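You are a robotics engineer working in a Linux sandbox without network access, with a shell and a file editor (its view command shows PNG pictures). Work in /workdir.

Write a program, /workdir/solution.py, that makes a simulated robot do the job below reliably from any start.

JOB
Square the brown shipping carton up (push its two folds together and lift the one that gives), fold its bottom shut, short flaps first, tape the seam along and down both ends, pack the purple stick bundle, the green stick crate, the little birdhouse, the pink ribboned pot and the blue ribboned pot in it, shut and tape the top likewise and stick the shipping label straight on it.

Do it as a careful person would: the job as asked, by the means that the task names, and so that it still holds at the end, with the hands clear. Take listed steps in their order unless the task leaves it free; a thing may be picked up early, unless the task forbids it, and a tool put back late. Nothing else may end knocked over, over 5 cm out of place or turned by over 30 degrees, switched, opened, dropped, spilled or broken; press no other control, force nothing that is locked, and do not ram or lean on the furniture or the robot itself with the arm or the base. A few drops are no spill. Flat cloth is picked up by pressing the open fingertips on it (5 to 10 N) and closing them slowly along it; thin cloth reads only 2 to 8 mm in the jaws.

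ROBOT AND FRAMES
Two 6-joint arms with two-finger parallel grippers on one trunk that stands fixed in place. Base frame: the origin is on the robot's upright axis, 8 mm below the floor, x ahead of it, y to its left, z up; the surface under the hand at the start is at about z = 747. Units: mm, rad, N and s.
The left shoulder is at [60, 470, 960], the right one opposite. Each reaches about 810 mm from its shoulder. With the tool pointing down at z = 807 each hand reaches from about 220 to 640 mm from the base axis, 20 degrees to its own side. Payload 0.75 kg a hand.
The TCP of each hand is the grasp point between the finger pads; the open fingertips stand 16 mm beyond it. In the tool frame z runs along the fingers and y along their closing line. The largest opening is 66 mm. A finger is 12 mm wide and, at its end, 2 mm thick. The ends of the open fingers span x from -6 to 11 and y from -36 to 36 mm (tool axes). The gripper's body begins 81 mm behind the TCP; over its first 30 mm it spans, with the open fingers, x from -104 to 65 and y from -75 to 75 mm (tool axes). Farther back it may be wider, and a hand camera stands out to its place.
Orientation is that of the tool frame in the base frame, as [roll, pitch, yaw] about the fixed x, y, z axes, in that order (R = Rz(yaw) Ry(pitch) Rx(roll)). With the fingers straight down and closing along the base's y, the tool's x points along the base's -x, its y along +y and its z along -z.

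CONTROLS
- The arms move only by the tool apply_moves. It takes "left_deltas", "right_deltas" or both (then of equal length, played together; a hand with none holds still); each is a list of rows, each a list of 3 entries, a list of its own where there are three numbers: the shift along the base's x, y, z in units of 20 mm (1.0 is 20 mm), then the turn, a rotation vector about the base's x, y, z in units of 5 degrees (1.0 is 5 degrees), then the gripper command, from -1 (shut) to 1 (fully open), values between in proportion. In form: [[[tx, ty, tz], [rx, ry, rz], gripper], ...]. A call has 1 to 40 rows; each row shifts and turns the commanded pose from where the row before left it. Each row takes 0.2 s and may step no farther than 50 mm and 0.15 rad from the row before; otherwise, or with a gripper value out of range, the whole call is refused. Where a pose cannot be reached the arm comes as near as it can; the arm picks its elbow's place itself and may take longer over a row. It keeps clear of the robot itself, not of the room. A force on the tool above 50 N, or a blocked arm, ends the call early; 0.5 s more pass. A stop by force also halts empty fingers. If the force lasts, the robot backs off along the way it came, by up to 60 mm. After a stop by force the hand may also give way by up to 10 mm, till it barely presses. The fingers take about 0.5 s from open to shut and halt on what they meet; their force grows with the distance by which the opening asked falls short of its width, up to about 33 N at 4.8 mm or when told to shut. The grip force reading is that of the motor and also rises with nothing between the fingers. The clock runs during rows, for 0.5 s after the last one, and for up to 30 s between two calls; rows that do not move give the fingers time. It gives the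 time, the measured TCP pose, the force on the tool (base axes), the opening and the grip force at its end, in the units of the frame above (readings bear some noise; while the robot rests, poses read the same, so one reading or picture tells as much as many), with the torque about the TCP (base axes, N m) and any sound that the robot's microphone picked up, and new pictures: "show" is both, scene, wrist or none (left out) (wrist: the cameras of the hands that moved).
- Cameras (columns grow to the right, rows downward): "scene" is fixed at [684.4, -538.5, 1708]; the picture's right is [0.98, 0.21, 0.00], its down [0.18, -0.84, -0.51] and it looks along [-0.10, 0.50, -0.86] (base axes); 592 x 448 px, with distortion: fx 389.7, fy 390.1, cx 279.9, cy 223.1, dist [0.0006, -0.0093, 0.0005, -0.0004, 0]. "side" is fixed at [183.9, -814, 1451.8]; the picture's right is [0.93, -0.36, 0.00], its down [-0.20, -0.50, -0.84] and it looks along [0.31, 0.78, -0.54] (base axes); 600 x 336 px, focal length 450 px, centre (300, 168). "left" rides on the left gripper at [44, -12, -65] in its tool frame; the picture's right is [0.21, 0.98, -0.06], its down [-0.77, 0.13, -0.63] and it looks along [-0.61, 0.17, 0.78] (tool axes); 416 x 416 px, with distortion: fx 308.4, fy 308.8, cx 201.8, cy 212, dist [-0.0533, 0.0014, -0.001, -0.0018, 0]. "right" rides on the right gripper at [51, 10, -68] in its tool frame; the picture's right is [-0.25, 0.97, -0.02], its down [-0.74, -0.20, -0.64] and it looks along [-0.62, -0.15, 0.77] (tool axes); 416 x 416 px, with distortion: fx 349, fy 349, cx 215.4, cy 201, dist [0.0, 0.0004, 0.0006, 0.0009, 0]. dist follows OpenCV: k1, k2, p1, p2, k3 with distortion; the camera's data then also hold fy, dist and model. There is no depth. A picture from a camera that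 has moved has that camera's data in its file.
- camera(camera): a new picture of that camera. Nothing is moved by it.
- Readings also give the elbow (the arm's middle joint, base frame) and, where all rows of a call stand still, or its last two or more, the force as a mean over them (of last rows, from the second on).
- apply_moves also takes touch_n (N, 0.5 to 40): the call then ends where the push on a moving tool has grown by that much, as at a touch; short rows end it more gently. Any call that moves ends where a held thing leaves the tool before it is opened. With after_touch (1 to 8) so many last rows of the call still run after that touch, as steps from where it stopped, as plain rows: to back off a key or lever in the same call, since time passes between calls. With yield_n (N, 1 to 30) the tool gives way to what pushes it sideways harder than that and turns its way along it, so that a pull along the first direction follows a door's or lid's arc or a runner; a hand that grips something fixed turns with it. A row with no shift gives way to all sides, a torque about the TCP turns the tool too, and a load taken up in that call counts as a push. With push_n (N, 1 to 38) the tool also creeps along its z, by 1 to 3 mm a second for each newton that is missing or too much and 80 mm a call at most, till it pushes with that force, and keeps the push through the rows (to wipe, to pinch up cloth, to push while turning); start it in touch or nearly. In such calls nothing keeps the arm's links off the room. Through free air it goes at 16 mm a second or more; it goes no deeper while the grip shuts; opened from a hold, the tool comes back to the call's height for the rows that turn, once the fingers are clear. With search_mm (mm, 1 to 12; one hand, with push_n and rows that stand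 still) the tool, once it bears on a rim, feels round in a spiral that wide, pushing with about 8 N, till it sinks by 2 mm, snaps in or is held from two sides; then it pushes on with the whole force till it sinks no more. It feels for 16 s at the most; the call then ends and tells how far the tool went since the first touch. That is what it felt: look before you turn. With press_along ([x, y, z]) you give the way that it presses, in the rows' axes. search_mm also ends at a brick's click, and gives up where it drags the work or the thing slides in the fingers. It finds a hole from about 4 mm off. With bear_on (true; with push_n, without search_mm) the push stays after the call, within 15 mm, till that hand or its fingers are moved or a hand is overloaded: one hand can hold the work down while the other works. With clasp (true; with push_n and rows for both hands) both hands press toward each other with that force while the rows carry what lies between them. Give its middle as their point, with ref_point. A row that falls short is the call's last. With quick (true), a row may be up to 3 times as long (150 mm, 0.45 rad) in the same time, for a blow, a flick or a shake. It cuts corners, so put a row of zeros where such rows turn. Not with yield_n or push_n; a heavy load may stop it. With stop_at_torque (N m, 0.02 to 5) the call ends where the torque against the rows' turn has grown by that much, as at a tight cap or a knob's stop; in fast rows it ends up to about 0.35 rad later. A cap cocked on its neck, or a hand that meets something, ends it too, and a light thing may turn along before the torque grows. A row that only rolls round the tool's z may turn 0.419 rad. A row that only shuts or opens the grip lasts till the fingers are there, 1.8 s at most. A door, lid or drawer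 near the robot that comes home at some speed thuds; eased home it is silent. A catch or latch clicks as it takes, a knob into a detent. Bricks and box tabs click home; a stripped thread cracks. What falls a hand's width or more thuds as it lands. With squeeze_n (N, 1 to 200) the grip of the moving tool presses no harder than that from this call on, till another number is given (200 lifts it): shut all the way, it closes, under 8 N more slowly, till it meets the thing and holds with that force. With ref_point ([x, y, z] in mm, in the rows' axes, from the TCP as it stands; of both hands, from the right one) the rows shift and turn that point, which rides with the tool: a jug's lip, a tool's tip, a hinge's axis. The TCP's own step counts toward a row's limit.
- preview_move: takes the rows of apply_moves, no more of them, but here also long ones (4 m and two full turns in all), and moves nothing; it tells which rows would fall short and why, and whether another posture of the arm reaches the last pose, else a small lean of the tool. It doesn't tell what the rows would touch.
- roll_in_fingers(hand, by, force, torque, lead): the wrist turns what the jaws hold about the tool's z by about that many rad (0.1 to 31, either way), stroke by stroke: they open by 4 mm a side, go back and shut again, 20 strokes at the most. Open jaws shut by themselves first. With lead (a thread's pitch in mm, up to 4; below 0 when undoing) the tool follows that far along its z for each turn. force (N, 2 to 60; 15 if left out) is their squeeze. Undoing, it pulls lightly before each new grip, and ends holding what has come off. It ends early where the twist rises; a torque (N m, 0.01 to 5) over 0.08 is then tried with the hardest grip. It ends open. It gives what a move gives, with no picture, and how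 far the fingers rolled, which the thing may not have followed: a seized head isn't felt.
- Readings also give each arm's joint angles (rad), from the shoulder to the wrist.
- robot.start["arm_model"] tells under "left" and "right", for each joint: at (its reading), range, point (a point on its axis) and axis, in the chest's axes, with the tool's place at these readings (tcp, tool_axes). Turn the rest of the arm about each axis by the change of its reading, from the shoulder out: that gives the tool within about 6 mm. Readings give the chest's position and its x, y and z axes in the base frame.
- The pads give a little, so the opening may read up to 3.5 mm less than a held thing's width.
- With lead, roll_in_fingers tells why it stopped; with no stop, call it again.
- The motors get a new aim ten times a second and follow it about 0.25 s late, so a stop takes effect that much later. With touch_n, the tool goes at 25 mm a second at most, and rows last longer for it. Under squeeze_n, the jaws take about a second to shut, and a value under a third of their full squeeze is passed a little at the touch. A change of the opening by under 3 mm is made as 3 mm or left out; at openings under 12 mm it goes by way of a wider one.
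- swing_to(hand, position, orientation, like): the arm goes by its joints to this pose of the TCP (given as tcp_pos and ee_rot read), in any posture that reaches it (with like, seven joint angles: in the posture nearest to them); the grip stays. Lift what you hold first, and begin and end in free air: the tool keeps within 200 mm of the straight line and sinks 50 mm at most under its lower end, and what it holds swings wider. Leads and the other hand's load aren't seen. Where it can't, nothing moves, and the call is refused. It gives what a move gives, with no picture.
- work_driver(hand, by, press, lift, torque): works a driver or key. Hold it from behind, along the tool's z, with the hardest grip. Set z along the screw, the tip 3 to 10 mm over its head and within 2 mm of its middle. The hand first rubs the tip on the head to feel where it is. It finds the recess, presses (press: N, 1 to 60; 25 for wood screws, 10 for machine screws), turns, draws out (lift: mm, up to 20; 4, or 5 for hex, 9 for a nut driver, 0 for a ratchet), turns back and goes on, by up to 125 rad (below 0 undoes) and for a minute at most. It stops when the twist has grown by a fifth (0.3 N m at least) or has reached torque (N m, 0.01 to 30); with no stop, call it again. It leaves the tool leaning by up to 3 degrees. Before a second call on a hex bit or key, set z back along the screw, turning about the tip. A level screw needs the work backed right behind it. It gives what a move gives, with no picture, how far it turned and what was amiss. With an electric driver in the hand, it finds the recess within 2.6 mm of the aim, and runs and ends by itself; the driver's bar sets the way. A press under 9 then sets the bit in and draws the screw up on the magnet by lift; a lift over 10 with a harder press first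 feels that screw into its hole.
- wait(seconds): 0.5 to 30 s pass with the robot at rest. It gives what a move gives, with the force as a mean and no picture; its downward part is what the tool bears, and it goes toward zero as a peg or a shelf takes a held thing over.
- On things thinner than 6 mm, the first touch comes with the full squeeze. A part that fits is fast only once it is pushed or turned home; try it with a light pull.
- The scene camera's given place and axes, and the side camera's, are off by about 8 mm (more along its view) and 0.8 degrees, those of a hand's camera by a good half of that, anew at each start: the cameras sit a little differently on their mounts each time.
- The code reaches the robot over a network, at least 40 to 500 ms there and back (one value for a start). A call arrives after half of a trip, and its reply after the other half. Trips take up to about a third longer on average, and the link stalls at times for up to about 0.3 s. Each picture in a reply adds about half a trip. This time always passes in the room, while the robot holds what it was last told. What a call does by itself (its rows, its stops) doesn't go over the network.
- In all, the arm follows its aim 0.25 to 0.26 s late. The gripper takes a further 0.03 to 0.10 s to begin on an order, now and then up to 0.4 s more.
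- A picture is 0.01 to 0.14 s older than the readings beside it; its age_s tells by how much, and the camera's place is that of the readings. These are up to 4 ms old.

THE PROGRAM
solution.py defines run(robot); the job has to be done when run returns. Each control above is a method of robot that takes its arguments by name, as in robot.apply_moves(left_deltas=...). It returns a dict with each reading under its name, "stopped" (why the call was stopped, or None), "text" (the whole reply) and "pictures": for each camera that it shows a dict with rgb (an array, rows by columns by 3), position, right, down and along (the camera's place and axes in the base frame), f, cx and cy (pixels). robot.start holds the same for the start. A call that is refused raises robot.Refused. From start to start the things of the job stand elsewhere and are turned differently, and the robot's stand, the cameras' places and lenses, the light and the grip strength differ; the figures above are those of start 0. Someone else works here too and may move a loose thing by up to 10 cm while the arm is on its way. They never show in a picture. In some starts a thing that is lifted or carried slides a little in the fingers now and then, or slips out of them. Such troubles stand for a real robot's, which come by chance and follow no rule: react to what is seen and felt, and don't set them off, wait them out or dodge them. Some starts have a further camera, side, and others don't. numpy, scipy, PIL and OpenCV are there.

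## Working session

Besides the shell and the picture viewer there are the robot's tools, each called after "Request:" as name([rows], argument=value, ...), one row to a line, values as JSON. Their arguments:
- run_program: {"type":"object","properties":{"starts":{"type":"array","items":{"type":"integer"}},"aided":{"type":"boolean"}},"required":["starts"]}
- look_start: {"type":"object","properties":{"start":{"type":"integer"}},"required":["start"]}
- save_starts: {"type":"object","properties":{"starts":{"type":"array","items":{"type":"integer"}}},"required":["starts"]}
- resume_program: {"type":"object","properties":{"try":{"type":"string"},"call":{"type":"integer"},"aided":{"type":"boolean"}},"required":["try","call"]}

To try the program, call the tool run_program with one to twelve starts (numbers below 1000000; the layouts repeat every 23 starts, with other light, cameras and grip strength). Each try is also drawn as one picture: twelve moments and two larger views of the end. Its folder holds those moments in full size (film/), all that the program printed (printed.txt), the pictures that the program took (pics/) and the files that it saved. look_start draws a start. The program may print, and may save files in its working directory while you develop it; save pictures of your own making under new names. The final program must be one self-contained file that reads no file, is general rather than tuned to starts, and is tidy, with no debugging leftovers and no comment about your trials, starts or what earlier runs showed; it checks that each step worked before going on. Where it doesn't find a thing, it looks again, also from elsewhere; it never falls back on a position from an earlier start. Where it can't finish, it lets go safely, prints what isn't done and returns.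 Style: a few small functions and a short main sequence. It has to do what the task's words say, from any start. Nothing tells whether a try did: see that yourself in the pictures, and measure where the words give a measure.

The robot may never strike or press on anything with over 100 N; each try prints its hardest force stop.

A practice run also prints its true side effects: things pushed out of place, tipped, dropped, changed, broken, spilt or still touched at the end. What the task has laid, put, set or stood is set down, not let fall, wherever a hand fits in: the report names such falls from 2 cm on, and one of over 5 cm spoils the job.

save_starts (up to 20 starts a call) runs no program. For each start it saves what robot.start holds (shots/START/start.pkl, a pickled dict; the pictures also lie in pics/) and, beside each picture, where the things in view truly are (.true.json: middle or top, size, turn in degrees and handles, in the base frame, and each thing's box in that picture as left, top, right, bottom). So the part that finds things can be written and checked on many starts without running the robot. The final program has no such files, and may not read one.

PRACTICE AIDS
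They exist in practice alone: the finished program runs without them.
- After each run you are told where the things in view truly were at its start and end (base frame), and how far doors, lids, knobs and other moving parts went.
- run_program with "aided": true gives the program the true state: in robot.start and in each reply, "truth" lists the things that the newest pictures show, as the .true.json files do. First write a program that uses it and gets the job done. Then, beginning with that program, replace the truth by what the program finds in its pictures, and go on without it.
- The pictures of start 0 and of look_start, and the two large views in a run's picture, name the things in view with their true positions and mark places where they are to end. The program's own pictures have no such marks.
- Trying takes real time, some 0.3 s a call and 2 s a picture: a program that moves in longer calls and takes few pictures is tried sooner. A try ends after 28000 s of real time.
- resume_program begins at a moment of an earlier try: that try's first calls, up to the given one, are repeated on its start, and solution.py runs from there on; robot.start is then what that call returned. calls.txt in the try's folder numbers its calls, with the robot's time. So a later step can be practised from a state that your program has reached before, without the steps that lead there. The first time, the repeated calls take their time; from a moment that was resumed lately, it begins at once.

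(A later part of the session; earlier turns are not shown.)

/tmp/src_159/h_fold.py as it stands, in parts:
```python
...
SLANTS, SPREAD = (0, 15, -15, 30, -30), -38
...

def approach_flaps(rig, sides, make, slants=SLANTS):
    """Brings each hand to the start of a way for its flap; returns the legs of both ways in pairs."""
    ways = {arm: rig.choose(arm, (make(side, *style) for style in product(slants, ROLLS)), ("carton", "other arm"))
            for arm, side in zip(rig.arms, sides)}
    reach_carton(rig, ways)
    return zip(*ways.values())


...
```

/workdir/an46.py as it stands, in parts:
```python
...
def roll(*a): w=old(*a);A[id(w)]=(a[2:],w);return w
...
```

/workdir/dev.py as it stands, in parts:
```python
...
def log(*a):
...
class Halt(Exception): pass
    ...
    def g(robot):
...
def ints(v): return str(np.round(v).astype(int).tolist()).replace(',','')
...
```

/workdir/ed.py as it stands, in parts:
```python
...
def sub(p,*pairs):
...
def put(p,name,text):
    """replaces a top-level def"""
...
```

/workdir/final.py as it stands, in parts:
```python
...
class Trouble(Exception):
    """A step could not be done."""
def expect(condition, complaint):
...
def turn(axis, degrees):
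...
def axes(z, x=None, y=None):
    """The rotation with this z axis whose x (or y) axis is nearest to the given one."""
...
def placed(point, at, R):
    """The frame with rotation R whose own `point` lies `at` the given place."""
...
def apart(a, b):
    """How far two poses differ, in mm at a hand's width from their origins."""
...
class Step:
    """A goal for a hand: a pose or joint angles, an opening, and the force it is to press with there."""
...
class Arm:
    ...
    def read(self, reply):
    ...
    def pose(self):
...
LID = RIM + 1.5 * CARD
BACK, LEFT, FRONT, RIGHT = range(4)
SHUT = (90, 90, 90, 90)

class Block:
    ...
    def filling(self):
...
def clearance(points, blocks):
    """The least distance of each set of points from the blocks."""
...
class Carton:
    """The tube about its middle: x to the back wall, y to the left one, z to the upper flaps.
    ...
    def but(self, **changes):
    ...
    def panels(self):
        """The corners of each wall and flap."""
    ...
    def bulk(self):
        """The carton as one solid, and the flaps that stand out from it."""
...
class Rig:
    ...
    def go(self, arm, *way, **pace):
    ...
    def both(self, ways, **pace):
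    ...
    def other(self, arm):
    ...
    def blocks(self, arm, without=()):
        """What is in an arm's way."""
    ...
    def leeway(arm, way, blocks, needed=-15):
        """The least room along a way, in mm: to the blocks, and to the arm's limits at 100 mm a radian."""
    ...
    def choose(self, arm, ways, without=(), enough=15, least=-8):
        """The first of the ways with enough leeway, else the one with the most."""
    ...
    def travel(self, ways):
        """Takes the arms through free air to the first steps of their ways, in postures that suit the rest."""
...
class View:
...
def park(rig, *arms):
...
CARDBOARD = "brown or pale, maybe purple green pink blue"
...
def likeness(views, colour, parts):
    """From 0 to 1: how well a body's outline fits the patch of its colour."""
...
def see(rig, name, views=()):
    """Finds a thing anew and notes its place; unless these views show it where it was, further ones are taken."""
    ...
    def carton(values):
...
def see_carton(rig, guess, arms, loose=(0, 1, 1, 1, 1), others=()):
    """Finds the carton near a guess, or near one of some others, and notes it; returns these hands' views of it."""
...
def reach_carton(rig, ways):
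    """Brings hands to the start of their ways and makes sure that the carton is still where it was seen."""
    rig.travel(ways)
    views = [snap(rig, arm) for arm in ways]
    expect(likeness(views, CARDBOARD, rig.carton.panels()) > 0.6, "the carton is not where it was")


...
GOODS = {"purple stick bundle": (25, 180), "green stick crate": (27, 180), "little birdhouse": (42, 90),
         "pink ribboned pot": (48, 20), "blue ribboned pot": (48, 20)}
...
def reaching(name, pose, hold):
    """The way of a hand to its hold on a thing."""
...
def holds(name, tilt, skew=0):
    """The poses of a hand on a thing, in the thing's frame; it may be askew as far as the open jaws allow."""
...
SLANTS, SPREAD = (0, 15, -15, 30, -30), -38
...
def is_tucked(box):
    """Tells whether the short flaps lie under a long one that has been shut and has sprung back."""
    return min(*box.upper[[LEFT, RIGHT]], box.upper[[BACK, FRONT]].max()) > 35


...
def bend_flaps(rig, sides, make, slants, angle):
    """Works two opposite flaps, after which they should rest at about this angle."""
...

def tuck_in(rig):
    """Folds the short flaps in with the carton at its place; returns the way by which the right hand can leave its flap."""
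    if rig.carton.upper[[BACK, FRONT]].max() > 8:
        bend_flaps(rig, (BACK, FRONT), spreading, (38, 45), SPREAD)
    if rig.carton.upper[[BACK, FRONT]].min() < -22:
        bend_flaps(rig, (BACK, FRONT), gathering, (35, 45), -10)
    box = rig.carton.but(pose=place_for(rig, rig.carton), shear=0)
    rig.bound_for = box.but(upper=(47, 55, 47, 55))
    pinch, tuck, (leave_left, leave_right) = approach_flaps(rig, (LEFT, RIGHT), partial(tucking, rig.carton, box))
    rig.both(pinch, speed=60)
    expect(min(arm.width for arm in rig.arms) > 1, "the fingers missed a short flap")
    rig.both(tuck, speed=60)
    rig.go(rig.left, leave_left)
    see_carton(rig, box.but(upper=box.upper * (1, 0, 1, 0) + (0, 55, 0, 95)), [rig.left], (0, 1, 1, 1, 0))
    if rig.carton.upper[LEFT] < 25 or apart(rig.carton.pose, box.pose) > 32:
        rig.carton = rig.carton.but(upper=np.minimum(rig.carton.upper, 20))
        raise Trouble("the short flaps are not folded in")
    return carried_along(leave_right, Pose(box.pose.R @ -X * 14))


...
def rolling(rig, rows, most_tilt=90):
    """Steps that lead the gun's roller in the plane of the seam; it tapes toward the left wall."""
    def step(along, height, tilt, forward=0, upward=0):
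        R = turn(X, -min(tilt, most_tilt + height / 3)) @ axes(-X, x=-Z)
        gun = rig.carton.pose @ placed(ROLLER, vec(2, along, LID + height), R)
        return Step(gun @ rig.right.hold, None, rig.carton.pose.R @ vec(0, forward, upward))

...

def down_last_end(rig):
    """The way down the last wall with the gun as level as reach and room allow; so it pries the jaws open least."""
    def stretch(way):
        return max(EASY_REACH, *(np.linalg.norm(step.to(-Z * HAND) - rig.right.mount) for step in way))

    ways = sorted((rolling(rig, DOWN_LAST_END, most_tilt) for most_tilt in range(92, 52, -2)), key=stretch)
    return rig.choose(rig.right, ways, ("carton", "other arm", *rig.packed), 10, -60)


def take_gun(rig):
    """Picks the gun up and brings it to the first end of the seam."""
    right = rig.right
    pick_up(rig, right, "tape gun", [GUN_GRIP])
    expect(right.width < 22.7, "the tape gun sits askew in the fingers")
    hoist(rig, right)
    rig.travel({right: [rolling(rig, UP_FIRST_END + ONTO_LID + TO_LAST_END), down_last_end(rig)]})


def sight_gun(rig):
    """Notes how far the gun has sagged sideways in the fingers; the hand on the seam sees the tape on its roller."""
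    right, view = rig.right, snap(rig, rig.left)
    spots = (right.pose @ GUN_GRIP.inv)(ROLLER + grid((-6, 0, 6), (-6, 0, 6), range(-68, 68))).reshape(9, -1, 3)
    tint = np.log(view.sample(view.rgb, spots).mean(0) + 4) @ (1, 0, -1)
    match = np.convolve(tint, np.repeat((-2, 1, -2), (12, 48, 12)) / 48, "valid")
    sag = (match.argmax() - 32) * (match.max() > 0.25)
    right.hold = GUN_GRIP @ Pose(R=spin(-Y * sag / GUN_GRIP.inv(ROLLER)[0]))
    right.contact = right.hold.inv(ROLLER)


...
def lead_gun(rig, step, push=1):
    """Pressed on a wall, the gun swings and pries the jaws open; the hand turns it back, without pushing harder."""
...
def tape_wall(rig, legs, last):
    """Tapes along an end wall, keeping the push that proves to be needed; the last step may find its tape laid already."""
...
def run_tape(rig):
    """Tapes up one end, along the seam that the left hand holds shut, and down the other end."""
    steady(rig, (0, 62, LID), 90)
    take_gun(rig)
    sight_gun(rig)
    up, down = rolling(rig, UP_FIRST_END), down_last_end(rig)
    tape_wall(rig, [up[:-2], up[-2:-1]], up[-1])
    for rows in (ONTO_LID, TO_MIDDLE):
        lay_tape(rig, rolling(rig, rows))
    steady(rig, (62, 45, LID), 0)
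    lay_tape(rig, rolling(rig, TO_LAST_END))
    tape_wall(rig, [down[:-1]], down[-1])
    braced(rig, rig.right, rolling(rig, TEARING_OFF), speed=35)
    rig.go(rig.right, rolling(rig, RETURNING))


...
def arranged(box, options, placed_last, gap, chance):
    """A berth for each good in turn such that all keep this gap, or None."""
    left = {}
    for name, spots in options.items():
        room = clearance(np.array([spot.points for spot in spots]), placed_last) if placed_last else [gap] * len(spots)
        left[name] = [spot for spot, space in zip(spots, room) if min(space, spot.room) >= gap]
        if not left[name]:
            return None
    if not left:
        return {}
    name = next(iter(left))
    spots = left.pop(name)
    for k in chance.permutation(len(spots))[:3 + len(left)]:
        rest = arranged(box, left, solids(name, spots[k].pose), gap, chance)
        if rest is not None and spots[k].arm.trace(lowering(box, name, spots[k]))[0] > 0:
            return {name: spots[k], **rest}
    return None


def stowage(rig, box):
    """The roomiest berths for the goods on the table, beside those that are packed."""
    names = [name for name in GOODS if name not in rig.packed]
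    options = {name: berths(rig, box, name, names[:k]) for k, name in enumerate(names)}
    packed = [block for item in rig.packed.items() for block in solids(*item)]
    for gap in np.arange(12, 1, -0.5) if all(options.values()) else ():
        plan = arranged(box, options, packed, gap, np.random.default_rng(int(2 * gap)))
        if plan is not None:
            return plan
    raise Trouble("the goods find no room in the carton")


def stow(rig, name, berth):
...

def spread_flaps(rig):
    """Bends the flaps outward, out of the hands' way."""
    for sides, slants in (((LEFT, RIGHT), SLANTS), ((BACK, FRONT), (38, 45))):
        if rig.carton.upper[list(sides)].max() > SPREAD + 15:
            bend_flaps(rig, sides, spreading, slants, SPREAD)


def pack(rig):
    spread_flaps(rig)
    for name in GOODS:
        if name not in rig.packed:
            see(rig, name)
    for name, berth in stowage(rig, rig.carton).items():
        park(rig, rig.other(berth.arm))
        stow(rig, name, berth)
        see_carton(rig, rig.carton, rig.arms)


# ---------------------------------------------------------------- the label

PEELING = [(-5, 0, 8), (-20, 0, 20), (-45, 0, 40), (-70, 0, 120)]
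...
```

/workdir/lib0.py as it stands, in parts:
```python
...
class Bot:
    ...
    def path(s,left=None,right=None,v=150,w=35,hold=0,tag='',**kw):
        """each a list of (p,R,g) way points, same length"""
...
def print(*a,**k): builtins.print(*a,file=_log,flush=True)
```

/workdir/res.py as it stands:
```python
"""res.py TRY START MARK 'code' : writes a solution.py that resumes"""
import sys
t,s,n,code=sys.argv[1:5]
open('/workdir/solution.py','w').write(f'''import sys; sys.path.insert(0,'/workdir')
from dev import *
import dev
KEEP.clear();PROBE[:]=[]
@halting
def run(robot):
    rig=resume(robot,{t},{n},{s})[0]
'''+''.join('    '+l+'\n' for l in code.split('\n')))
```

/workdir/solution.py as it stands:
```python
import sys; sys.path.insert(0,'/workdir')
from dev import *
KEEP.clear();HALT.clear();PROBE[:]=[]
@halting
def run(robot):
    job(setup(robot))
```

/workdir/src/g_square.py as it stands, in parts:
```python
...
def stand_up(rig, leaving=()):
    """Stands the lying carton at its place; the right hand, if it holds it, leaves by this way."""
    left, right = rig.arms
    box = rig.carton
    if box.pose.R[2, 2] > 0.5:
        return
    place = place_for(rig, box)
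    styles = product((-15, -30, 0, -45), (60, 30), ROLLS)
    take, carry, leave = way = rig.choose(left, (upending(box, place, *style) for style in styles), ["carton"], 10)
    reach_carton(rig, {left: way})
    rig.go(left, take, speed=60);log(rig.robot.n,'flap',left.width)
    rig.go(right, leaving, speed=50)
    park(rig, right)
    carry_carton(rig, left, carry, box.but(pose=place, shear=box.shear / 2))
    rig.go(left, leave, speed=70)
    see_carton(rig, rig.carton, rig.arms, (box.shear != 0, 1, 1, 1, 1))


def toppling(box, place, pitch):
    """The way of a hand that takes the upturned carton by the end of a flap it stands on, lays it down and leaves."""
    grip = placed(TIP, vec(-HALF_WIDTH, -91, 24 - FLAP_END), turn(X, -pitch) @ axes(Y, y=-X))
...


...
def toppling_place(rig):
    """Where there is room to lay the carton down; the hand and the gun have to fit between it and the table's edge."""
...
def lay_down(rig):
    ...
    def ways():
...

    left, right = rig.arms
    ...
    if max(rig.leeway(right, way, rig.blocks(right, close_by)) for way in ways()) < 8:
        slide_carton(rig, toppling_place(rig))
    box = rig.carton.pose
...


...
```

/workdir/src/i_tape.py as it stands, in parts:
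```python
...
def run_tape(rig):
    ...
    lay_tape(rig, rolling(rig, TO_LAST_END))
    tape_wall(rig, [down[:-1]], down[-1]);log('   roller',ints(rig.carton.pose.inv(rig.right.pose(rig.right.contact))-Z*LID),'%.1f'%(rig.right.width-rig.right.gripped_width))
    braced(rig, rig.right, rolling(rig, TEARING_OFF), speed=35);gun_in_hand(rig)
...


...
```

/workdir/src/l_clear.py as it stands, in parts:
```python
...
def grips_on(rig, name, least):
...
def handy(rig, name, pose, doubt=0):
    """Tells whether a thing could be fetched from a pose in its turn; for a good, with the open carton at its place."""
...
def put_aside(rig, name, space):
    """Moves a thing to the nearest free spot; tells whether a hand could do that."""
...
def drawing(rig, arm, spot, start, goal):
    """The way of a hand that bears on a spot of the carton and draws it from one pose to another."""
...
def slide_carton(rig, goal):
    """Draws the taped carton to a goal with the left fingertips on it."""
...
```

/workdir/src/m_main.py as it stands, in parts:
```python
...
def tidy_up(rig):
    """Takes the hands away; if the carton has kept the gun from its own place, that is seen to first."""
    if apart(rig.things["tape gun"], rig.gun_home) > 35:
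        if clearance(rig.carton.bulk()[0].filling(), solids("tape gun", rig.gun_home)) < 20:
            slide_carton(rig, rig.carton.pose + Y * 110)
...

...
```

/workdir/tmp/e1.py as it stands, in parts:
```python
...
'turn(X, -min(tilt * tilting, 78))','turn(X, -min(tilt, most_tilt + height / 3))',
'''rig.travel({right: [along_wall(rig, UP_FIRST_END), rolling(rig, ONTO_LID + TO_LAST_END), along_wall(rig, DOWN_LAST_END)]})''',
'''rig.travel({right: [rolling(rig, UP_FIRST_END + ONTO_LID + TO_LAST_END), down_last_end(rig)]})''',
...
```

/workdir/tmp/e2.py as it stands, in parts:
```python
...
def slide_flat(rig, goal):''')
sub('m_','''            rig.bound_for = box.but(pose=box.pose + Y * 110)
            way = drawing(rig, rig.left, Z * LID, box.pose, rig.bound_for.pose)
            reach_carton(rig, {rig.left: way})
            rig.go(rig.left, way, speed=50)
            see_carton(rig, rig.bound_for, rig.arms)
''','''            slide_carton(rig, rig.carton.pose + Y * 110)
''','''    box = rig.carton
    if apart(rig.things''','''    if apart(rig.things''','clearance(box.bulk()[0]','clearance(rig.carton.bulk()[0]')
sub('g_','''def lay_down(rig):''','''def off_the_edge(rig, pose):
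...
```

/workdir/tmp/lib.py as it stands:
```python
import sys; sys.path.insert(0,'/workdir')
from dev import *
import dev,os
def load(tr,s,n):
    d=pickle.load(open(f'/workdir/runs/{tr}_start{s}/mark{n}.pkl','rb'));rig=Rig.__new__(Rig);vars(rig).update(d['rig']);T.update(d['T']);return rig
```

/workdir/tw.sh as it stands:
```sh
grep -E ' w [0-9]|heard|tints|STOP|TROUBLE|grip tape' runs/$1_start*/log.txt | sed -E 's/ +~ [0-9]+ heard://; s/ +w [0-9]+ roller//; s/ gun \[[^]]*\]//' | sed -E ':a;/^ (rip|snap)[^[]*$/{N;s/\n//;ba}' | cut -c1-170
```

```bash
cd /workdir && for s in 119 135 105 115; do echo == $s; grep -E "true roller|heard|   roller|TROUBLE|STOP.*force|lost|tints|grip tape|^back" runs/159_start$s/log.txt | sed -E 's/ +~ [0-9]+ heard: //; s/ +roller / /; s/ \[.[a-z_0-9]+.,.*//' | tr '\n' ' ' | sed -E 's/ [0-9]+ grip tape gun right/\n/g; s/rip, /r/g; s/rip/r/g' | cut -c1-300; echo; done; grep -E " box " runs/159_start105/log.txt | sed -n 3,12p | cut -c1-80;  grep -E " box " runs/159_start115/log.txt | tail -3 | cut -c1-80; grep -v "unsettled" runs/159_start110/log.txt | sed -n '/mark 943/,$p' | cut -c1-200 | grep -v "roller\|heard" | head -30; ls runs/159_start130/pics | grep "scene.png"; ls runs/159_start130/film
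```

```text
== 119
151 gr tape gun right 22.0 TROUBLE the purple stick bundle is not where it was
 21.7    true [11 -184 32] r  [2 -128 -32] 1.4 1 r  [2 -129 -5] 1.4 1 r rrr  [-1 -37 13] 0.3 1 rr  [-3 27 14] 0.3 1 rr rr  [0 156 4] 0.0 1 r  [2 133 -16] 1.1 1 r  [4 132 -32] 1.1 snap back [0 -17] -21 tints [20 18 16 18 16 15 18]
 21.7    true [5 -183 28] rsnap, r snap, r  [2 -128 -25] 1.7 1  [2 -128 2] 1.7 1 r  [3 -128 3] 1.7 1.25 snap, r rrr  [0 -33 18] 0.7 1 rr  [-3 32 17] 0.7 1 rr r  [0 154 7] 0.0 1 r  [2 128 -13] 2.1 1  [2 126 -23] 2.1 snap back [0 0] -21 tints [4 18 19 12 12 12 20] TROUBLE the tape does not cover the s
 21.7    true [7 -184 29] r  [2 -126 -27] 1.1 1  [1 -125 -6] 1.1 1 r  [1 -126 -6] 1.1 1.25 r rrrr  [-1 -38 15] 0.3 1 rr  [-2 26 15] 0.3 1 rr rr  [0 155 7] 0.0 1 r  [2 128 -13] 2.4 1  [3 127 -23] 2.4 r snap back [0 0] -21 tints [17 18 18 14 13 13 18]
 21.7 

== 135
147 gr tape gun right 21.6 thud
 21.6    true [14 -184 33] r  [1 -129 -29] 1.8 1 r  [2 -128 -1] 1.8 1 r rrrr  [-3 -42 14] 0.3 1 rr  [-2 26 15] 0.3 1 rr rr  [-1 158 3] 0.3 1 r  [1 132 -17] 0.9 1 r  [1 130 -35] 1.5 snap back [0 -109] 0 tints [18 18 18 18 17 17 15]
 21.6    true [10 -181 30] r  [6 -130 -18] 1.2 1  [2 -128 -4] 1.5 1 r  [1 -126 1] 1.8 1.25 r rrrr  [-1 -44 15] 0.3 1 rr  [-1 24 15] 0.3 1 rr rr  [-1 154 4] 0.0 1 r  [3 129 -12] 1.5 1 r  [3 126 -27] 1.8 snap back [9 -36] 0 tints [19 19 20 18 18 18 15]
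 21.6 

== 105
330 gr tape gun right 21.8    true [-5 -185 26] r  [0 -132 -42] 0.6 1 r  [0 -131 -17] 0.6 1 r r rrr  [-2 -45 18] 0.0 1 rr  [0 21 17] 0.0 1 rr rr  [-2 156 8] 0.0 1 r  [2 136 -10] 0.0 1 r  [1 134 -45] 0.3 snap TROUBLE the tape gun finds no room on the table
 21.8    true [-6 -183 31] r  [2 -135 -40] 0.0 1 r  [2 -131 -23] 0.6 1 r r rrr  [-2 -44 15] 0.0 1 rr  [-1 20 16] 0.0 1 rr rr  [-2 156 6] 0.0 1 r  [2 135 -10] 0.0 1 r  [1 135 -44] 0.0 snap TROUBLE the tape gun finds no room on the table
 21.8    true [-5 -184 29] r  [1 -137 -44] 0.0 1 r  [-1 -131 -25] 0.3 1 r r rrr  [-2 -45 16] 0.0 1 rr  [-3 20 15] 0.0 1 rr rr  [-1 155 6] 0.0 1 r  [2 135 -11] 0.0 1 r  [2 134 -45] 0.0 snap TROUBLE the tape gun finds no room on the table
 21.8    true [-1 -186 24] r  [2 -136 -42] 0.0 1 r  [2 -130 -21] 0.6 1 r r rrr  [-1 -45 18] 0.0 1 rr  [-2 19 18] 0.0 1 rr rr  [-1 154 6] 0.0 1 r  [2 136 -10] 0.3 1 r  [3 135 -37] 0.3 snap back [46 -56] -21 tints [25 22 23 23 23 22 20]
 21.8    true [2 -184 29] r  [5 -134 -39] 0.0 1 r  [2 -129 -24] 0.6 1 r r rrr  [0 -44 16] 0.0 1 rr  [-1 20 17] 0.0 1 rr rr  [0 155 9] 0.0 1 r  [3 135 -8] 0.0 1 rsnap, r  [4 127 -42] 1.0 snap back [0 0] 0 tints [23 23 24 19 18 19 20] 

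== 115
331 gr tape gun right 21.6    true [18 -186 32] r  [1 -132 -38] 0.5 1 r  [1 -130 -16] 1.0 1 r r rrr  [-1 -46 14] 0.0 1 rr  [-3 19 14] 0.0 1 rrr rr  [-2 156 7] 0.0 1 r  [2 136 -11] 0.5 1 r  [1 131 -40] 1.3 snap back [0 -68] -21 tints [26 27 25 22 21 21 22]
 21.6    true [-6 -182 32] r  [3 -134 -41] 0.0 1 r  [2 -129 -22] 0.8 1 r r rrr  [-1 -44 14] 0.0 1 rr  [-1 20 14] 0.0 1 r rr rr  [1 155 5] 0.0 1 r  [2 134 -14] 1.5 1 r  [3 130 -30] 1.5 snap, r snap TROUBLE the tape gun finds no room on the table
 21.6    true [0 -182 33] r  [1 -135 -38] 0.2 1 r  [0 -131 -20] 0.8 1 r r rrr  [-1 -45 14] 0.0 1 rr  [-2 18 14] 0.0 1 r rr rr  [1 153 9] 0.0 1 r  [2 131 -11] 1.0 1 r  [2 127 -33] 1.3 snap back [0 0] 0 tints [24 26 22 15 13 12 22] 

284 box [379 -31 884] moved [-1 -3] -2 shear 0 [-2 57 -4 95] 0.98 2
321 box [391 -30 884] moved [13 1] 8 shear 0 [90 90 86 90] 0.98 2
416 box [391 -31 884] moved [0 -1] 0 shear 0 [88 90 86 90] 0.97 4
523 box [391 -31 884] moved [0 0] 1 shear 0 [88 90 86 90] 0.97 4
627 box [391 -32 884] moved [1 -1] 0 shear 0 [85 90 85 90] 0.97 4
726 box [391 -31 884] moved [0 1] 0 shear 0 [87 90 85 90] 0.97 4
749 box [386 12 884] moved [1 -1] 1 shear 0 [86 90 85 90] 0.98 4
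804 box [377 -44 801] moved [-1 4] -0 shear 0 [-2 2 1 11] 0.98 4
840 box [377 -43 801] moved [0 1] -1 shear 0 [-2 -38 0 -39] 0.98 4
874 box [377 -45 801] moved [1 -2] -1 shear 0 [-45 -38 -42 -39] 0.98 4
906 box [396 -50 802] moved [15 0] 9 shear 0 [90 90 90 90] 0.98 2
1001 box [394 -49 802] moved [-1 1] -0 shear 0 [90 90 90 90] 0.98 4
1096 box [394 -49 802] moved [0 0] -0 shear 0 [90 90 90 90] 0.96 4
== mark 943 trouble
953 saw tape gun [356 -355 770] -57 0.98 err [3 -1]
961 box [391 -55 793] moved [1 -2] 0 shear 0 [90 90 90 90] 0.98 2
     true bbf=90 lbf=90 fbf=90 rbf=90 lsr=7 btf=90 ltf=90 ftf=90 rtf=90 bw=91 walls off [1 -4 0] [1 -4 0] [0 -5 0]
965 saw tape gun [356 -355 770] -56 0.98 err [3 -2]
   lag [-0.6  1.5  0.8]
970 grip tape gun right 21.7
!! STOP call 971 stopped in row 6 (right hand): the held thing left the tool; the commanded pose is now the measured one
lost at [-5 2 30]
TROUBLE the tape gun slipped from the fingers ['run_tape118', 'take_gun44', 'hoist134', 'go68', 'move55', 'play36', 'lose45']
== mark 972 trouble
983 box [391 -56 793] moved [0 -1] 0 shear 0 [90 90 90 90] 0.98 2
     true bbf=90 lbf=90 fbf=90 rbf=90 lsr=7 btf=88 ltf=90 ftf=88 rtf=90 bw=91 walls off [1 -3 0] [1 -3 0] [-1 -6 0]
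987 saw tape gun [355 -357 770] -57 0.98 err [3 -2]
   lag [ 0.3  0.3 -0.4]
991 grip tape gun right 21.7
   sag -4 0.89
      gun True centre [-1 -3 -5] dip 0 swing -0
TROUBLE no tape comes off the roll ['run_tape121', 'tape_wall97', 'lay_tape90']
== mark 1010 trouble
1020 saw tape gun [359 -362 770] -57 0.98 err [4 -2]
1029 box [389 -53 793] moved [-2 3] 0 shear 0 [90 90 90 90] 0.98 2
     true bbf=90 lbf=90 fbf=90 rbf=90 lsr=7 btf=90 ltf=90 ftf=90 rtf=90 bw=91 walls off [0 -4 0] [1 -3 0] [-1 -5 0]
1033 saw tape gun [358 -361 770] -57 0.98 err [3 -2]
!! STOP call 1036 stopped in row 9 (right hand): the force on the tool passed its limit at 50 N (the readings are from after the
TROUBLE stopped in row 9 (right hand): the force on the tool passed its limit at 50 N (the readings are from after the stop); the commanded pose is now the measured one ['run_tape118', 'take_gun42', '
== mark 1037 trouble
TROUBLE stopped in row 9 (right hand): the force on the tool passed its limit at 50 N (the readings are from after the stop); the commanded pose is now the measured one ['seal10', 'tape_seam134', 'per
== mark 1044 trouble
HALT Halt() [16, 6, 121, 54, 137]
000_scene.png
544_scene.png
597_scene.png
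643_scene.png
692_scene.png
00_0s.png
01_44s.png
02_91s.png
03_163s.png
04_238s.png
05_351s.png
06_500s.png
07_688s.png
08_900s.png
09_1101s.png
10_1243s.png
11_1360s.png
```

```bash
cd /workdir && grep -B4 -A3 thud runs/159_start135/log.txt | cut -c1-120; grep -E "saw.? tape|^back" runs/159_start110/log.txt | head -8; grep "TROUBLE stopped" runs/159_start110/log.txt | head -1 | cut -c160-; sed -n '1034,1039p' runs/159_start110/calls.txt | cut -c1-200; grep -l thud runs/1[45]*/log.txt; python3 mont.py tmp/m.png 2 0.9 runs/159_start130/pics/544_scene.png $(ls runs/159_start110/pics/*scene.png | sort -V | tail -2 | head -1)
```

```text
  F 31 21
  F 29 20
  F 26 15
  span 399
  ~ 269 heard: thud
290 box [444 -91 828] moved [-12 -102] -2 shear 27 [0 0 0 0] 0.98 4
     true lsr=7 bw=117 walls off [0 1 0] [0 -1 -1] [1 0 -1] [-1 -1 0]
== mark 292 2 squaring the carton 200s clock 717
158 saw tape gun [367 -331 770] -49 0.97 err [3 0]
312 saw tape gun [368 -333 770] -49 0.98 err [4 -2]
350 saw tape gun [371 -335 770] -48 0.98 err [3 -1]
361 saw tape gun [372 -335 770] -48 0.98 err [4 -1]
back [-17 -17] -10
424 saw tape gun [354 -355 770] -59 0.98 err [3 -1]
921 saw tape gun [353 -355 770] -59 0.98 err [3 -2]
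953 saw tape gun [356 -355 770] -57 0.98 err [3 -1]
sured one ['run_tape118', 'take_gun42', 'pick_up107', 'close_in94', 'go68', 'move55', 'play33', 'expect23']
1034 2328.1 s apply_moves
1035 2329.1 s apply_moves
1036 2331.9 s apply_moves
1037 2332.2 s camera
1038 2333.5 s apply_moves
1039 2336.1 s apply_moves
runs/141_start86/log.txt
runs/159_start135/log.txt
```

View /workdir/tmp/m.png

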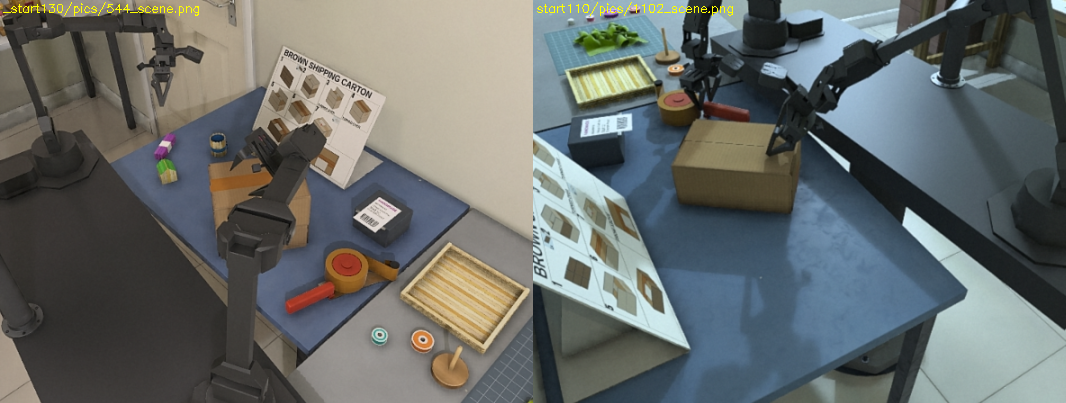

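```bash
cd /workdir && cat > tmp/e6.py <<'EOF'
import sys; sys.path.insert(0,'/workdir')
from ed import *
sub('i_','turn(X, -min(tilt, most_tilt + height / 3))','turn(X, -np.sign(tilt) * min(abs(tilt), most_tilt + height / 3))',
'''rig.travel({right: [rolling(rig, UP_FIRST_END + ONTO_LID + TO_LAST_END), down_last_end(rig)]})''',
'''rig.travel({right: [along_wall(rig, UP_FIRST_END), rolling(rig, ONTO_LID + TO_LAST_END), along_wall(rig, DOWN_LAST_END)]})''',
'''    up, down = rolling(rig, UP_FIRST_END), down_last_end(rig)
    tape_wall(rig, [up[:-2], up[-2:-1]], up[-1])
''','''    up, down = along_wall(rig, UP_FIRST_END), along_wall(rig, DOWN_LAST_END);log('   tilts',*[round(np.degrees(np.arctan2(-g.R[1,0],-g.R[2,0]))) for g in [rig.carton.pose.inv@s.to@rig.right.hold.inv for s in up[3:]+down]])
    push = lay_tape(rig, up[:-2])
    lead_gun(rig, up[-1], press_tape(rig, up[-2:-1], push) or push)
''','tape_wall(rig, [down[:-1]], down[-1]);log(\'   roller\',ints(rig.carton.pose.inv(rig.right.pose(rig.right.contact))-Z*LID),\'%.1f\'%(rig.right.width-rig.right.gripped_width))','press_tape(rig, down[-1:], lay_tape(rig, down[:-1]))',
'''    right.contact = right.hold.inv(ROLLER)''','''    right.contact, right.cargo = right.hold.inv(ROLLER), (right.hold.inv @ GUN_GRIP)(right.cargo)''')
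put('i_','down_last_end','''
def along_wall(rig, rows):
    """The way along an end wall with the gun as level as reach and room allow; so it pries the jaws open least."""
    def stretch(way):
        return max(EASY_REACH, *(np.linalg.norm(step.to(-Z * HAND) - rig.right.mount) for step in way))

    ways = sorted((rolling(rig, rows, most_tilt) for most_tilt in range(92, 35, -2)), key=stretch)
    return rig.choose(rig.right, ways, ("carton", "other arm", *rig.packed), 10, -60)
''')
put('i_','lay_tape','''
def press_tape(rig, way, push):
    """Rolls the gun along a way, and presses harder at its end until tape is heard coming off the roll.

    Returns the push to go on with, or 0 if no tape came."""
    rig.heard.clear()
    while push <= HARDEST:
        for step in way:
            lead_gun(rig, step, push)
        log('   roller',ints(rig.carton.pose.inv(rig.right.pose(rig.right.contact))-Z*LID),'%.1f'%(rig.right.width-rig.right.gripped_width),push)
        if any("rip" in sounds for sounds in rig.heard):
            return HARDEST if push > 1 else 1
        way, push = way[-1:], push + 0.25
    return 0
''')
put('i_','tape_wall','''
def lay_tape(rig, way):
    push = press_tape(rig, way, 1)
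    expect(push, "no tape comes off the roll")
    return push
''')
put('l_','slide_carton','')
sub('g_','''def toppling(box, place, pitch):''','''def clasping(start, goal, side, slant, roll):
    """The way of a hand that presses its fingertips on an end wall, opposite the other, to shift the carton to a goal."""
    def step(pose, gap, lift, force=0):
        wall, R = Carton(pose).wall(side), turn(Y, 25) @ turn(X, -slant) @ axes(-Z, -X * roll)
        return Step(wall @ placed(NAIL * (roll, 1, 1), vec(gap, 0, 18 + lift), R), OPEN, -wall.R[:, 0] * force)

    rows = [(20, 70), (20, 0), (1, 0, 9), (1, 10, 9)]
    return [step(start, *row) for row in rows] + [step(goal, *row) for row in rows[::-1]]


def shift_carton(rig, goal):
    rig.bound_for = rig.carton.but(pose=goal);log('slide',ints(goal.p-rig.carton.pose.p))
    for steps in approach_sides(rig, (LEFT, RIGHT), partial(clasping, rig.carton.pose, goal)):
        rig.both(steps, speed=50)
    see_carton(rig, rig.bound_for, rig.arms)


def toppling(box, place, pitch):''','slide_carton(rig','shift_carton(rig')
sub('m_','slide_carton','shift_carton')
import re
s=open('/workdir/src/h_fold.py').read().replace('approach_flaps','approach_sides').replace('a way for its flap;','a way for its side of the carton;');open('/workdir/src/h_fold.py','w').write(s)
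EOF
python3 tmp/e6.py; grep -n "drawing" src/*.py; cat > tmp/q8.py <<'EOF'
from lib import *
for tr,s,n,goal in ((159,130,472,None),(159,130,493,None),(159,117,1093,110),(159,135,1037,110)):
    rig=load(tr,s,n);b=rig.carton.pose;g=b+Y*goal if goal else toppling_place(rig)
    for arm,side in zip(rig.arms,(LEFT,RIGHT)):
        print(s,n,arm.name,[round(rig.leeway(arm,clasping(b,g,side,*st),rig.blocks(arm,('carton','other arm',*rig.packed)))) for st in product(SLANTS,ROLLS)], round(rig.leeway(arm,clasping(b,g,side,0,1),rig.blocks(arm,('carton','other arm')))))
rig=load(159,111,802);name='little birdhouse'
for up in ([-40]*4,[-10]*4,[-10,-40,-10,-40],[-40,-10,-40,-10]):
    rig.room['carton']=rig.carton.but(upper=up).bulk()
    print(up,[(a.name[0],t,round(max(rig.leeway(a,reaching(name,rig.things[name],h),rig.blocks(a,(name,'other arm'))) for sk in SKEWS for h in holds(name,t,sk)))) for a in rig.arms[1:] for t in (30,-30,42,-42,52,-52,62,-62)],len(grips_on(rig,name,-2)))
EOF
cd tmp; python3 q8.py
```

```text
src/l_clear.py:109:def drawing(rig, arm, spot, start, goal):
src/l_clear.py:123:        return {arm: drawing(rig, arm, (30, 130 * arm.side - 85, 2 * CARD), flat, goal) for arm in rig.arms}
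130 472 left [1, 30, 29, 29, 11, 30, 29, 29, 29, 29] 1Traceback (most recent call last):
  File "/workdir/tmp/q8.py", line 5, in <module>
    print(s,n,arm.name,[round(rig.leeway(arm,clasping(b,g,side,*st),rig.blocks(arm,('carton','other arm',*rig.packed)))) for st in product(SLANTS,ROLLS)], round(rig.leeway(arm,clasping(b,g,side,0,1),rig.blocks(arm,('carton','other arm')))))
                        ~~~~~^^^^^^^^^^^^^^^^^^^^^^^^^^^^^^^^^^^^^^^^^^^^^^^^^^^^^^^^^^^^^^^^^^^^^^^^^^^^^^^^^^^^^^^^^^^
OverflowError: cannot convert float infinity to integer
```

```bash
cd /workdir/tmp; sed -i '1a round=lambda v:int(max(v,-999))' q8.py; python3 q8.py
```

```text
130 472 left [0, 29, 29, 29, 10, 29, 29, 29, 29, 29] 0
130 472 right [-132, -132, -999, -999, 25, 25, -999, -999, 29, 29] -132
130 493 left [0, 29, 29, 29, -166, 29, 29, 29, 27, 29] 0
130 493 right [-999, -999, -999, -999, -999, -999, -999, -999, -132, -132] -999
117 1093 left [29, 29, 20, 19, 11, 29, 5, 3, 29, 29] 29
117 1093 right [-132, -132, -999, -999, -1, -1, -999, -999, -4, -4] -132
135 1037 left [21, 29, 18, 18, 14, 29, 7, 7, 29, 29] 21
135 1037 right [-133, -133, -999, -999, 13, 13, -999, -999, 5, 5] -133
[-40, -40, -40, -40] [('r', 30, -16), ('r', -30, -16), ('r', 42, -15), ('r', -42, -16), ('r', 52, -15), ('r', -52, -14), ('r', 62, -16), ('r', -62, 0)] 1
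[-10, -10, -10, -10] [('r', 30, -10), ('r', -30, -12), ('r', 42, -4), ('r', -42, -2), ('r', 52, 2), ('r', -52, 2), ('r', 62, -16), ('r', -62, 0)] 4
[-10, -40, -10, -40] [('r', 30, -16), ('r', -30, -16), ('r', 42, -15), ('r', -42, -16), ('r', 52, -15), ('r', -52, -14), ('r', 62, -16), ('r', -62, 0)] 1
[-40, -10, -40, -10] [('r', 30, -13), ('r', -30, -12), ('r', 42, -4), ('r', -42, -2), ('r', 52, 2), ('r', -52, 2), ('r', 62, -16), ('r', -62, 0)] 4
```

```bash
cd /workdir/tmp; cat > q8.py <<'EOF'
from lib import *
round=lambda v:int(max(v,-999))
for tr,s,n,goal in ((159,130,472,None),(159,130,493,None),(159,117,431,None),(159,126,426,None),(159,135,452,None),(159,117,1093,110),(159,135,1037,110)):
  rig=load(tr,s,n);b=rig.carton.pose;g=b+Y*goal if goal else toppling_place(rig)
  print(s,n,*[[round(rig.leeway(arm,clasping(b,g,side,*st),rig.blocks(arm,('carton','other arm')))) for st in product((15,30,42),ROLLS)] for sides in ((LEFT,RIGHT),(BACK,FRONT)) for arm,side in zip(rig.arms,sides)])
EOF
python3 q8.py
```

```text
130 472 [29, 29, 29, 29, 29, 29] [-999, -999, -999, -999, -999, -999] [29, 29, 29, 29, 29, 29] [-2, 29, 27, 29, 29, 29]
130 493 [29, 29, 29, 29, 29, 29] [-999, -999, -999, -999, -999, -999] [29, 29, 29, 29, 29, 29] [-2, 29, 27, 29, 29, 29]
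117 431 [29, 29, 29, 29, 29, 29] [-999, -999, -999, -999, -999, -999] [29, 29, 29, 29, 29, 29] [2, 29, 27, 29, 29, 29]
126 426 [29, 29, 29, 29, 29, 29] [-999, -999, -999, -999, -999, -999] [29, 29, 29, 29, 29, 29] [-4, 29, 27, 29, 29, 29]
135 452 [29, 29, 29, 29, 29, 29] [-999, -999, -999, -999, -999, -999] [29, 29, 29, 29, 29, 29] [3, 29, 27, 29, 29, 29]
117 1093 [20, 19, 5, 3, -11, -6] [-999, -999, -999, -999, -999, -999] [29, 29, 26, 26, 23, 23] [2, 2, 0, 0, -7, -7]
135 1037 [18, 18, 7, 7, -5, -8] [-999, -999, -999, -999, -999, -999] [17, 17, 13, 13, 10, 10] [-6, -6, -10, -10, -13, -13]
```

```bash
cd /workdir && cat > tmp/e7.py <<'EOF'
import sys; sys.path.insert(0,'/workdir')
from ed import *
sub('g_','approach_sides(rig, (LEFT, RIGHT), partial(clasping, rig.carton.pose, goal))','approach_sides(rig, (BACK, FRONT), partial(clasping, rig.carton.pose, goal), (30, 42))',
'on an end wall, opposite','on a wall, opposite')
sub('m_','''    if apart(rig.things["tape gun"]''','''    box = rig.carton
    if apart(rig.things["tape gun"]''','clearance(rig.carton.bulk()[0]','clearance(box.bulk()[0]',
'''            shift_carton(rig, rig.carton.pose + Y * 110)
''','''            rig.bound_for = box.but(pose=box.pose + Y * 110)
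            way = drawing(rig, rig.left, Z * LID, box.pose, rig.bound_for.pose)
            reach_carton(rig, {rig.left: way})
            rig.go(rig.left, way, speed=50)
            see_carton(rig, rig.bound_for, rig.arms)
''')
sub('e_','expect(likeness(views, CARDBOARD, rig.carton.panels()) > 0.6','expect(likeness(views, CARDBOARD + " white", rig.carton.panels()) > 0.6')
sub('h_','''    if rig.carton.upper[[BACK, FRONT]].max() > 8:
        bend_flaps(rig, (BACK, FRONT), spreading, (38, 45), SPREAD)
    if rig.carton.upper[[BACK, FRONT]].min() < -22:
        bend_flaps(rig, (BACK, FRONT), gathering, (35, 45), -10)
''','''    spread_flaps(rig, LONG, 8)
    gather_flaps(rig, LONG)
''','''def tuck_in(rig):''','''def spread_flaps(rig, sides, limit=SPREAD + 15):
    """Bends two flaps outward, out of the hands' way, unless they lean out beyond a limit."""
    if rig.carton.upper[sides].max() > limit:
        bend_flaps(rig, sides, spreading, (38, 45) if sides == LONG else SLANTS, SPREAD)


def gather_flaps(rig, sides):
    if rig.carton.upper[sides].min() < -22:
        bend_flaps(rig, sides, gathering, (35, 45) if sides == LONG else SLANTS, -10)


def tuck_in(rig):''','(rig, (LEFT, RIGHT), partial(tucking','(rig, SHORT, partial(tucking','box.upper[[LEFT, RIGHT]], box.upper[[BACK, FRONT]]','box.upper[SHORT], box.upper[LONG]')
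sub('g_','(rig, (BACK, FRONT), partial','(rig, LONG, partial')
sub('b_','SHUT = (90, 90, 90, 90)','LONG, SHORT, SHUT = [BACK, FRONT], [LEFT, RIGHT], (90, 90, 90, 90)')
sub('j_','''    """The roomiest berths for the goods on the table, beside those that are packed."""
    names = [name for name in GOODS if name not in rig.packed]
''','''    """Opens the carton wide and finds the roomiest berths for these goods, beside those that are packed; or None."""
    for sides in (SHORT, LONG):
        spread_flaps(rig, sides)
    for name in names:
        see(rig, name)
    box = rig.carton
''','def stowage(rig, box):','def stowage(rig, names):','    raise Trouble("the goods find no room in the carton")','    return None')
put('j_','spread_flaps','''
def bring_in_reach(rig, names):
    """Moves the goods that are hard to fetch to better places, with the flaps stood up meanwhile."""
    for name in names:
        if not handy(rig, name, rig.things[name]):
            for sides in (SHORT, LONG):
                gather_flaps(rig, sides)
            put_aside(rig, name, rig.carton.bulk()[0].filling())
''')
put('j_','pack','''
def pack(rig):
    names = [name for name in GOODS if name not in rig.packed]
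    plan = stowage(rig, names)
    if plan is None:
        bring_in_reach(rig, names)
        plan = stowage(rig, names)
    expect(plan is not None, "the goods find no room in the carton")
    for name, berth in plan.items():
        park(rig, rig.other(berth.arm))
        stow(rig, name, berth)
        see_carton(rig, rig.carton, rig.arms)
''')
EOF
python3 tmp/e7.py; python3 build.py; python3 res.py 159 130 472 "force_watch(lambda rig:rig.left.force.any() and rig.right.force.any())
job(rig,5,6)"
```

```text
2063 lines; long: 0 semicolons: []
```

Request:
resume_program(try="159_start130", call=472, aided=true)

```text
start 130: the program ran to its end; ended at 1540 s after 260 calls; force stops 0; side effects: none; picture: runs/160_start130/film.png
truly, at the start (base frame, mm): brown shipping carton middle [430.0, 166.0, 739.0], turned -83.0 degrees; purple stick bundle middle [391.0, 466.0, 749.0], turned -142.0 degrees; brown shipping carton inside top [385.0, 161.0, 825.0], turned -83.0 degrees; green stick crate middle [623.0, 100.0, 753.0], turned -50.0 degrees; little birdhouse middle [326.0, 334.0, 768.0], turned 167.0 degrees; pink ribboned pot middle [628.0, 271.0, 767.0], turned -175.0 degrees; blue ribboned pot middle [523.0, 345.0, 767.0], turned 66.0 degrees; shipping label middle [676.0, -223.0, 812.0], turned -83.0 degrees; ribbon post middle [510.0, -630.0, 791.0], turned -83.0 degrees; orange satin reel middle [517.0, -542.0, 745.0], turned -124.0 degrees; teal satin reel middle [446.0, -472.0, 745.0], turned -117.0 degrees; stick tray middle [701.0, -516.0, 749.0], turned -81.0 degrees; brown shipping carton left wall middle [426.0, 201.0, 746.0], turned to 2.0 degrees (shut 90.0, open 0.0); brown shipping carton left top flap middle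 [515.0, 212.0, 746.0], turned to 0.0 degrees (shut 90.0, open 0.0); brown shipping carton left bottom flap middle [336.0, 191.0, 746.0], turned to 0.0 degrees (shut 90.0, open 0.0); brown shipping carton front top flap middle [523.0, 177.0, 739.0], turned to 0.0 degrees (shut 90.0, open 0.0)
truly, at the end (base frame, mm): brown shipping carton middle [342.0, -6.0, 873.0], turned -35.0 degrees; purple stick bundle middle [391.0, 466.0, 749.0], turned -142.0 degrees; brown shipping carton inside top [392.0, 65.0, 918.0], turned -35.0 degrees; green stick crate middle [623.0, 100.0, 753.0], turned -50.0 degrees; little birdhouse middle [326.0, 334.0, 768.0], turned 167.0 degrees; pink ribboned pot middle [628.0, 271.0, 767.0], turned -175.0 degrees; blue ribboned pot middle [523.0, 345.0, 767.0], turned 66.0 degrees; shipping label middle [676.0, -223.0, 812.0], turned -83.0 degrees; brown shipping carton left wall middle [294.0, 134.0, 873.0], turned to 88.5 degrees (shut 90.0, open 0.0); brown shipping carton left bottom flap middle [328.0, 108.0, 920.0], turned to 89.9 degrees (shut 90.0, open 0.0); teal satin reel middle [446.0, -472.0, 745.0], turned -117.0 degrees; brown shipping carton back bottom flap middle [420.0, 98.0, 924.0], turned to 90.2 degrees (shut 90.0, open 0.0); brown shipping carton back wall middle [445.0, 133.0, 873.0], turned to 91.5 degrees (shut 90.0, open 0.0); red tape gun middle [467.0, -295.0, 766.0], turned -8.0 degrees; orange satin reel middle [517.0, -542.0, 745.0], turned -124.0 degrees; brown shipping carton left top flap middle [294.0, 134.0, 784.0], turned to -0.0 degrees (shut 90.0, open 0.0)
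truly, parts that move: brown shipping carton left wall turns from 90 (shut) to 0 (open) degrees: 2 at the start, 2 to 88.8 on the way, 88.5 at the end; brown shipping carton left top flap turns from 90 (shut) to 0 (open) degrees: 0 at the start, 0 to 0 on the way, -0 at the end; brown shipping carton left bottom flap turns from 90 (shut) to 0 (open) degrees: 0 at the start, -0.6 to 90 on the way, 89.9 at the end; brown shipping carton front top flap turns from 90 (shut) to 0 (open) degrees: 0 at the start, 0 to 8.2 on the way, 1.8 at the end; brown shipping carton front bottom flap turns from 90 (shut) to 0 (open) degrees: 0 at the start, -1.5 to 90.3 on the way, 90.2 at the end; brown shipping carton back wall turns from 90 (shut) to 0 (open) degrees: 178 at the start, 91.2 to 178 on the way, 91.5 at the end; brown shipping carton back bottom flap turns from 90 (shut) to 0 (open) degrees: 0 at the start, -4.4 to 90.3 on the way, 90.2 at the end; brown shipping carton back top flap turns from 90 (shut) to 0 (open) degrees: 0 at the start, 0 to 3.3 on the way, 0.7 at the end
```

```bash
cd /workdir && grep -v unsettled runs/160_start130/log.txt | sed -E 's/ \[[^]]*\] e/ e/g' | cut -c1-130; python3 res.py 159 111 762 "HALT.clear();let_go(rig,rig.arms)
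job(rig,6,7)"
```

```text
slide [-2 102 0]
484 near 0.98
   P 487 e[2 5 -7] F[19 2 -4] w66 | e[4 -3 -1] F[-18 -20 0] w66 | gap inf
   P 488 e[2 4 -3] F[7 12 -8] w66 | e[3 -3 -3] F[-11 -12 -9] w66 | gap inf
   P 489 e[1 6 -4] F[22 2 -4] w66 | e[4 -3 -1] F[-16 -24 2] w66 | gap inf
   P 490 e[3 8 -2] F[10 10 5] w66 | e[5 0 0] F[-4 -7 7] w66 | gap inf
511 box [428 41 877] moved [43 -28] 12 shear 0 [90 90 85 90] 0.98 4
     true bbf=90 lbf=90 fbf=90 rbf=90 lsr=7 bw=92 walls off [2 0 0] [2 1 0] [1 0 0] [-1 -2 0]
TROUBLE the right arm has no room for its work ['turn_over202', 'lay_down189', 'choose124']
== mark 512 trouble
536 box [427 41 877] moved [0 0] -0 shear 0 [90 90 85 90] 0.97 4
     true bbf=90 lbf=90 fbf=90 rbf=90 lsr=7 bw=92 walls off [1 0 0] [2 2 0] [1 0 0] [-1 -2 0]
slide [-42 28 0]
548 near 0.98
   P 551 e[-1 5 -8] F[16 7 -4] w66 | e[3 -3 -2] F[-18 -23 0] w66 | gap inf
   P 552 e[0 4 -3] F[4 12 -8] w66 | e[4 -3 -3] F[-7 -13 -8] w66 | gap inf
   P 553 e[1 7 -2] F[18 3 -4] w66 | e[4 -2 -1] F[4 2 -4] w66 | gap inf
   P 554 e[2 7 -2] F[8 8 6] w66 | e[4 -2 0] F[-4 -7 6] w66 | gap inf
582 box [414 49 877] moved [29 -19] 12 shear 0 [88 90 84 90] 0.98 4
     true bbf=90 lbf=90 fbf=90 rbf=90 lsr=7 bw=92 walls off [2 -1 0] [1 1 0] [0 0 0] [0 -1 0]
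TROUBLE the right arm has no room for its work ['turn_over202', 'lay_down189', 'choose124']
== mark 583 trouble
613 box [414 49 877] moved [0 0] -0 shear 0 [86 90 85 90] 0.97 4
     true bbf=90 lbf=90 fbf=90 rbf=90 lsr=7 bw=92 walls off [2 -1 0] [1 0 0] [0 0 0] [0 -2 0]
slide [-29 19 0]
626 near 0.99
   P 629 e[-1 6 -8] F[18 4 -3] w66 | e[2 -1 -2] F[-17 -22 0] w66 | gap inf
   P 630 e[0 5 -3] F[4 11 -8] w66 | e[3 -2 -3] F[-6 -11 -8] w66 | gap inf
   P 631 e[2 7 -2] F[-5 16 1] w66 | e[4 -2 -1] F[4 2 -4] w66 | gap inf
   P 632 e[3 8 -2] F[9 9 6] w66 | e[4 0 1] F[-5 -8 7] w66 | gap inf
654 box [406 56 877] moved [21 -12] 12 shear 0 [87 90 83 90] 0.98 4
     true bbf=90 lbf=90 fbf=90 rbf=90 lsr=7 ftf=2 bw=92 walls off [2 -1 0] [1 1 0] [0 1 0] [0 -1 0]
TROUBLE the right arm has no room for its work ['turn_over202', 'lay_down189', 'choose124']
== mark 655 trouble
681 box [406 57 877] moved [0 0] -0 shear 0 [86 90 85 90] 0.97 4
     true bbf=90 lbf=90 fbf=90 rbf=90 lsr=7 ftf=2 bw=92 walls off [1 0 0] [1 1 0] [0 1 0] [0 -1 0]
slide [-21 12 0]
693 near 0.98
   P 696 e[-1 5 -6] F[17 6 -2] w66 | e[3 -3 -1] F[-17 -23 0] w66 | gap inf
   P 697 e[-1 5 -3] F[5 12 -8] w66 | e[5 -3 -3] F[-8 -14 -8] w66 | gap inf
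   P 698 e[2 6 -2] F[-4 18 -1] w66 | e[4 -2 -2] F[4 3 -3] w66 | gap inf
   P 699 e[2 8 -3] F[9 9 6] w66 | e[4 -1 -1] F[-4 -7 6] w66 | gap inf
723 box [396 63 877] moved [11 -5] 12 shear 0 [86 90 85 90] 0.98 4
     true bbf=90 lbf=90 fbf=90 rbf=90 lsr=7 ftf=2 bw=92 walls off [1 -1 0] [1 0 0] [-1 1 0] [0 -2 0]
TROUBLE the right arm has no room for its work ['turn_over202', 'lay_down189', 'choose124']
== mark 724 trouble
HALT Trouble('the right arm has no room for its work') [16, 9, 121, 57, 202, 189, 124]
```

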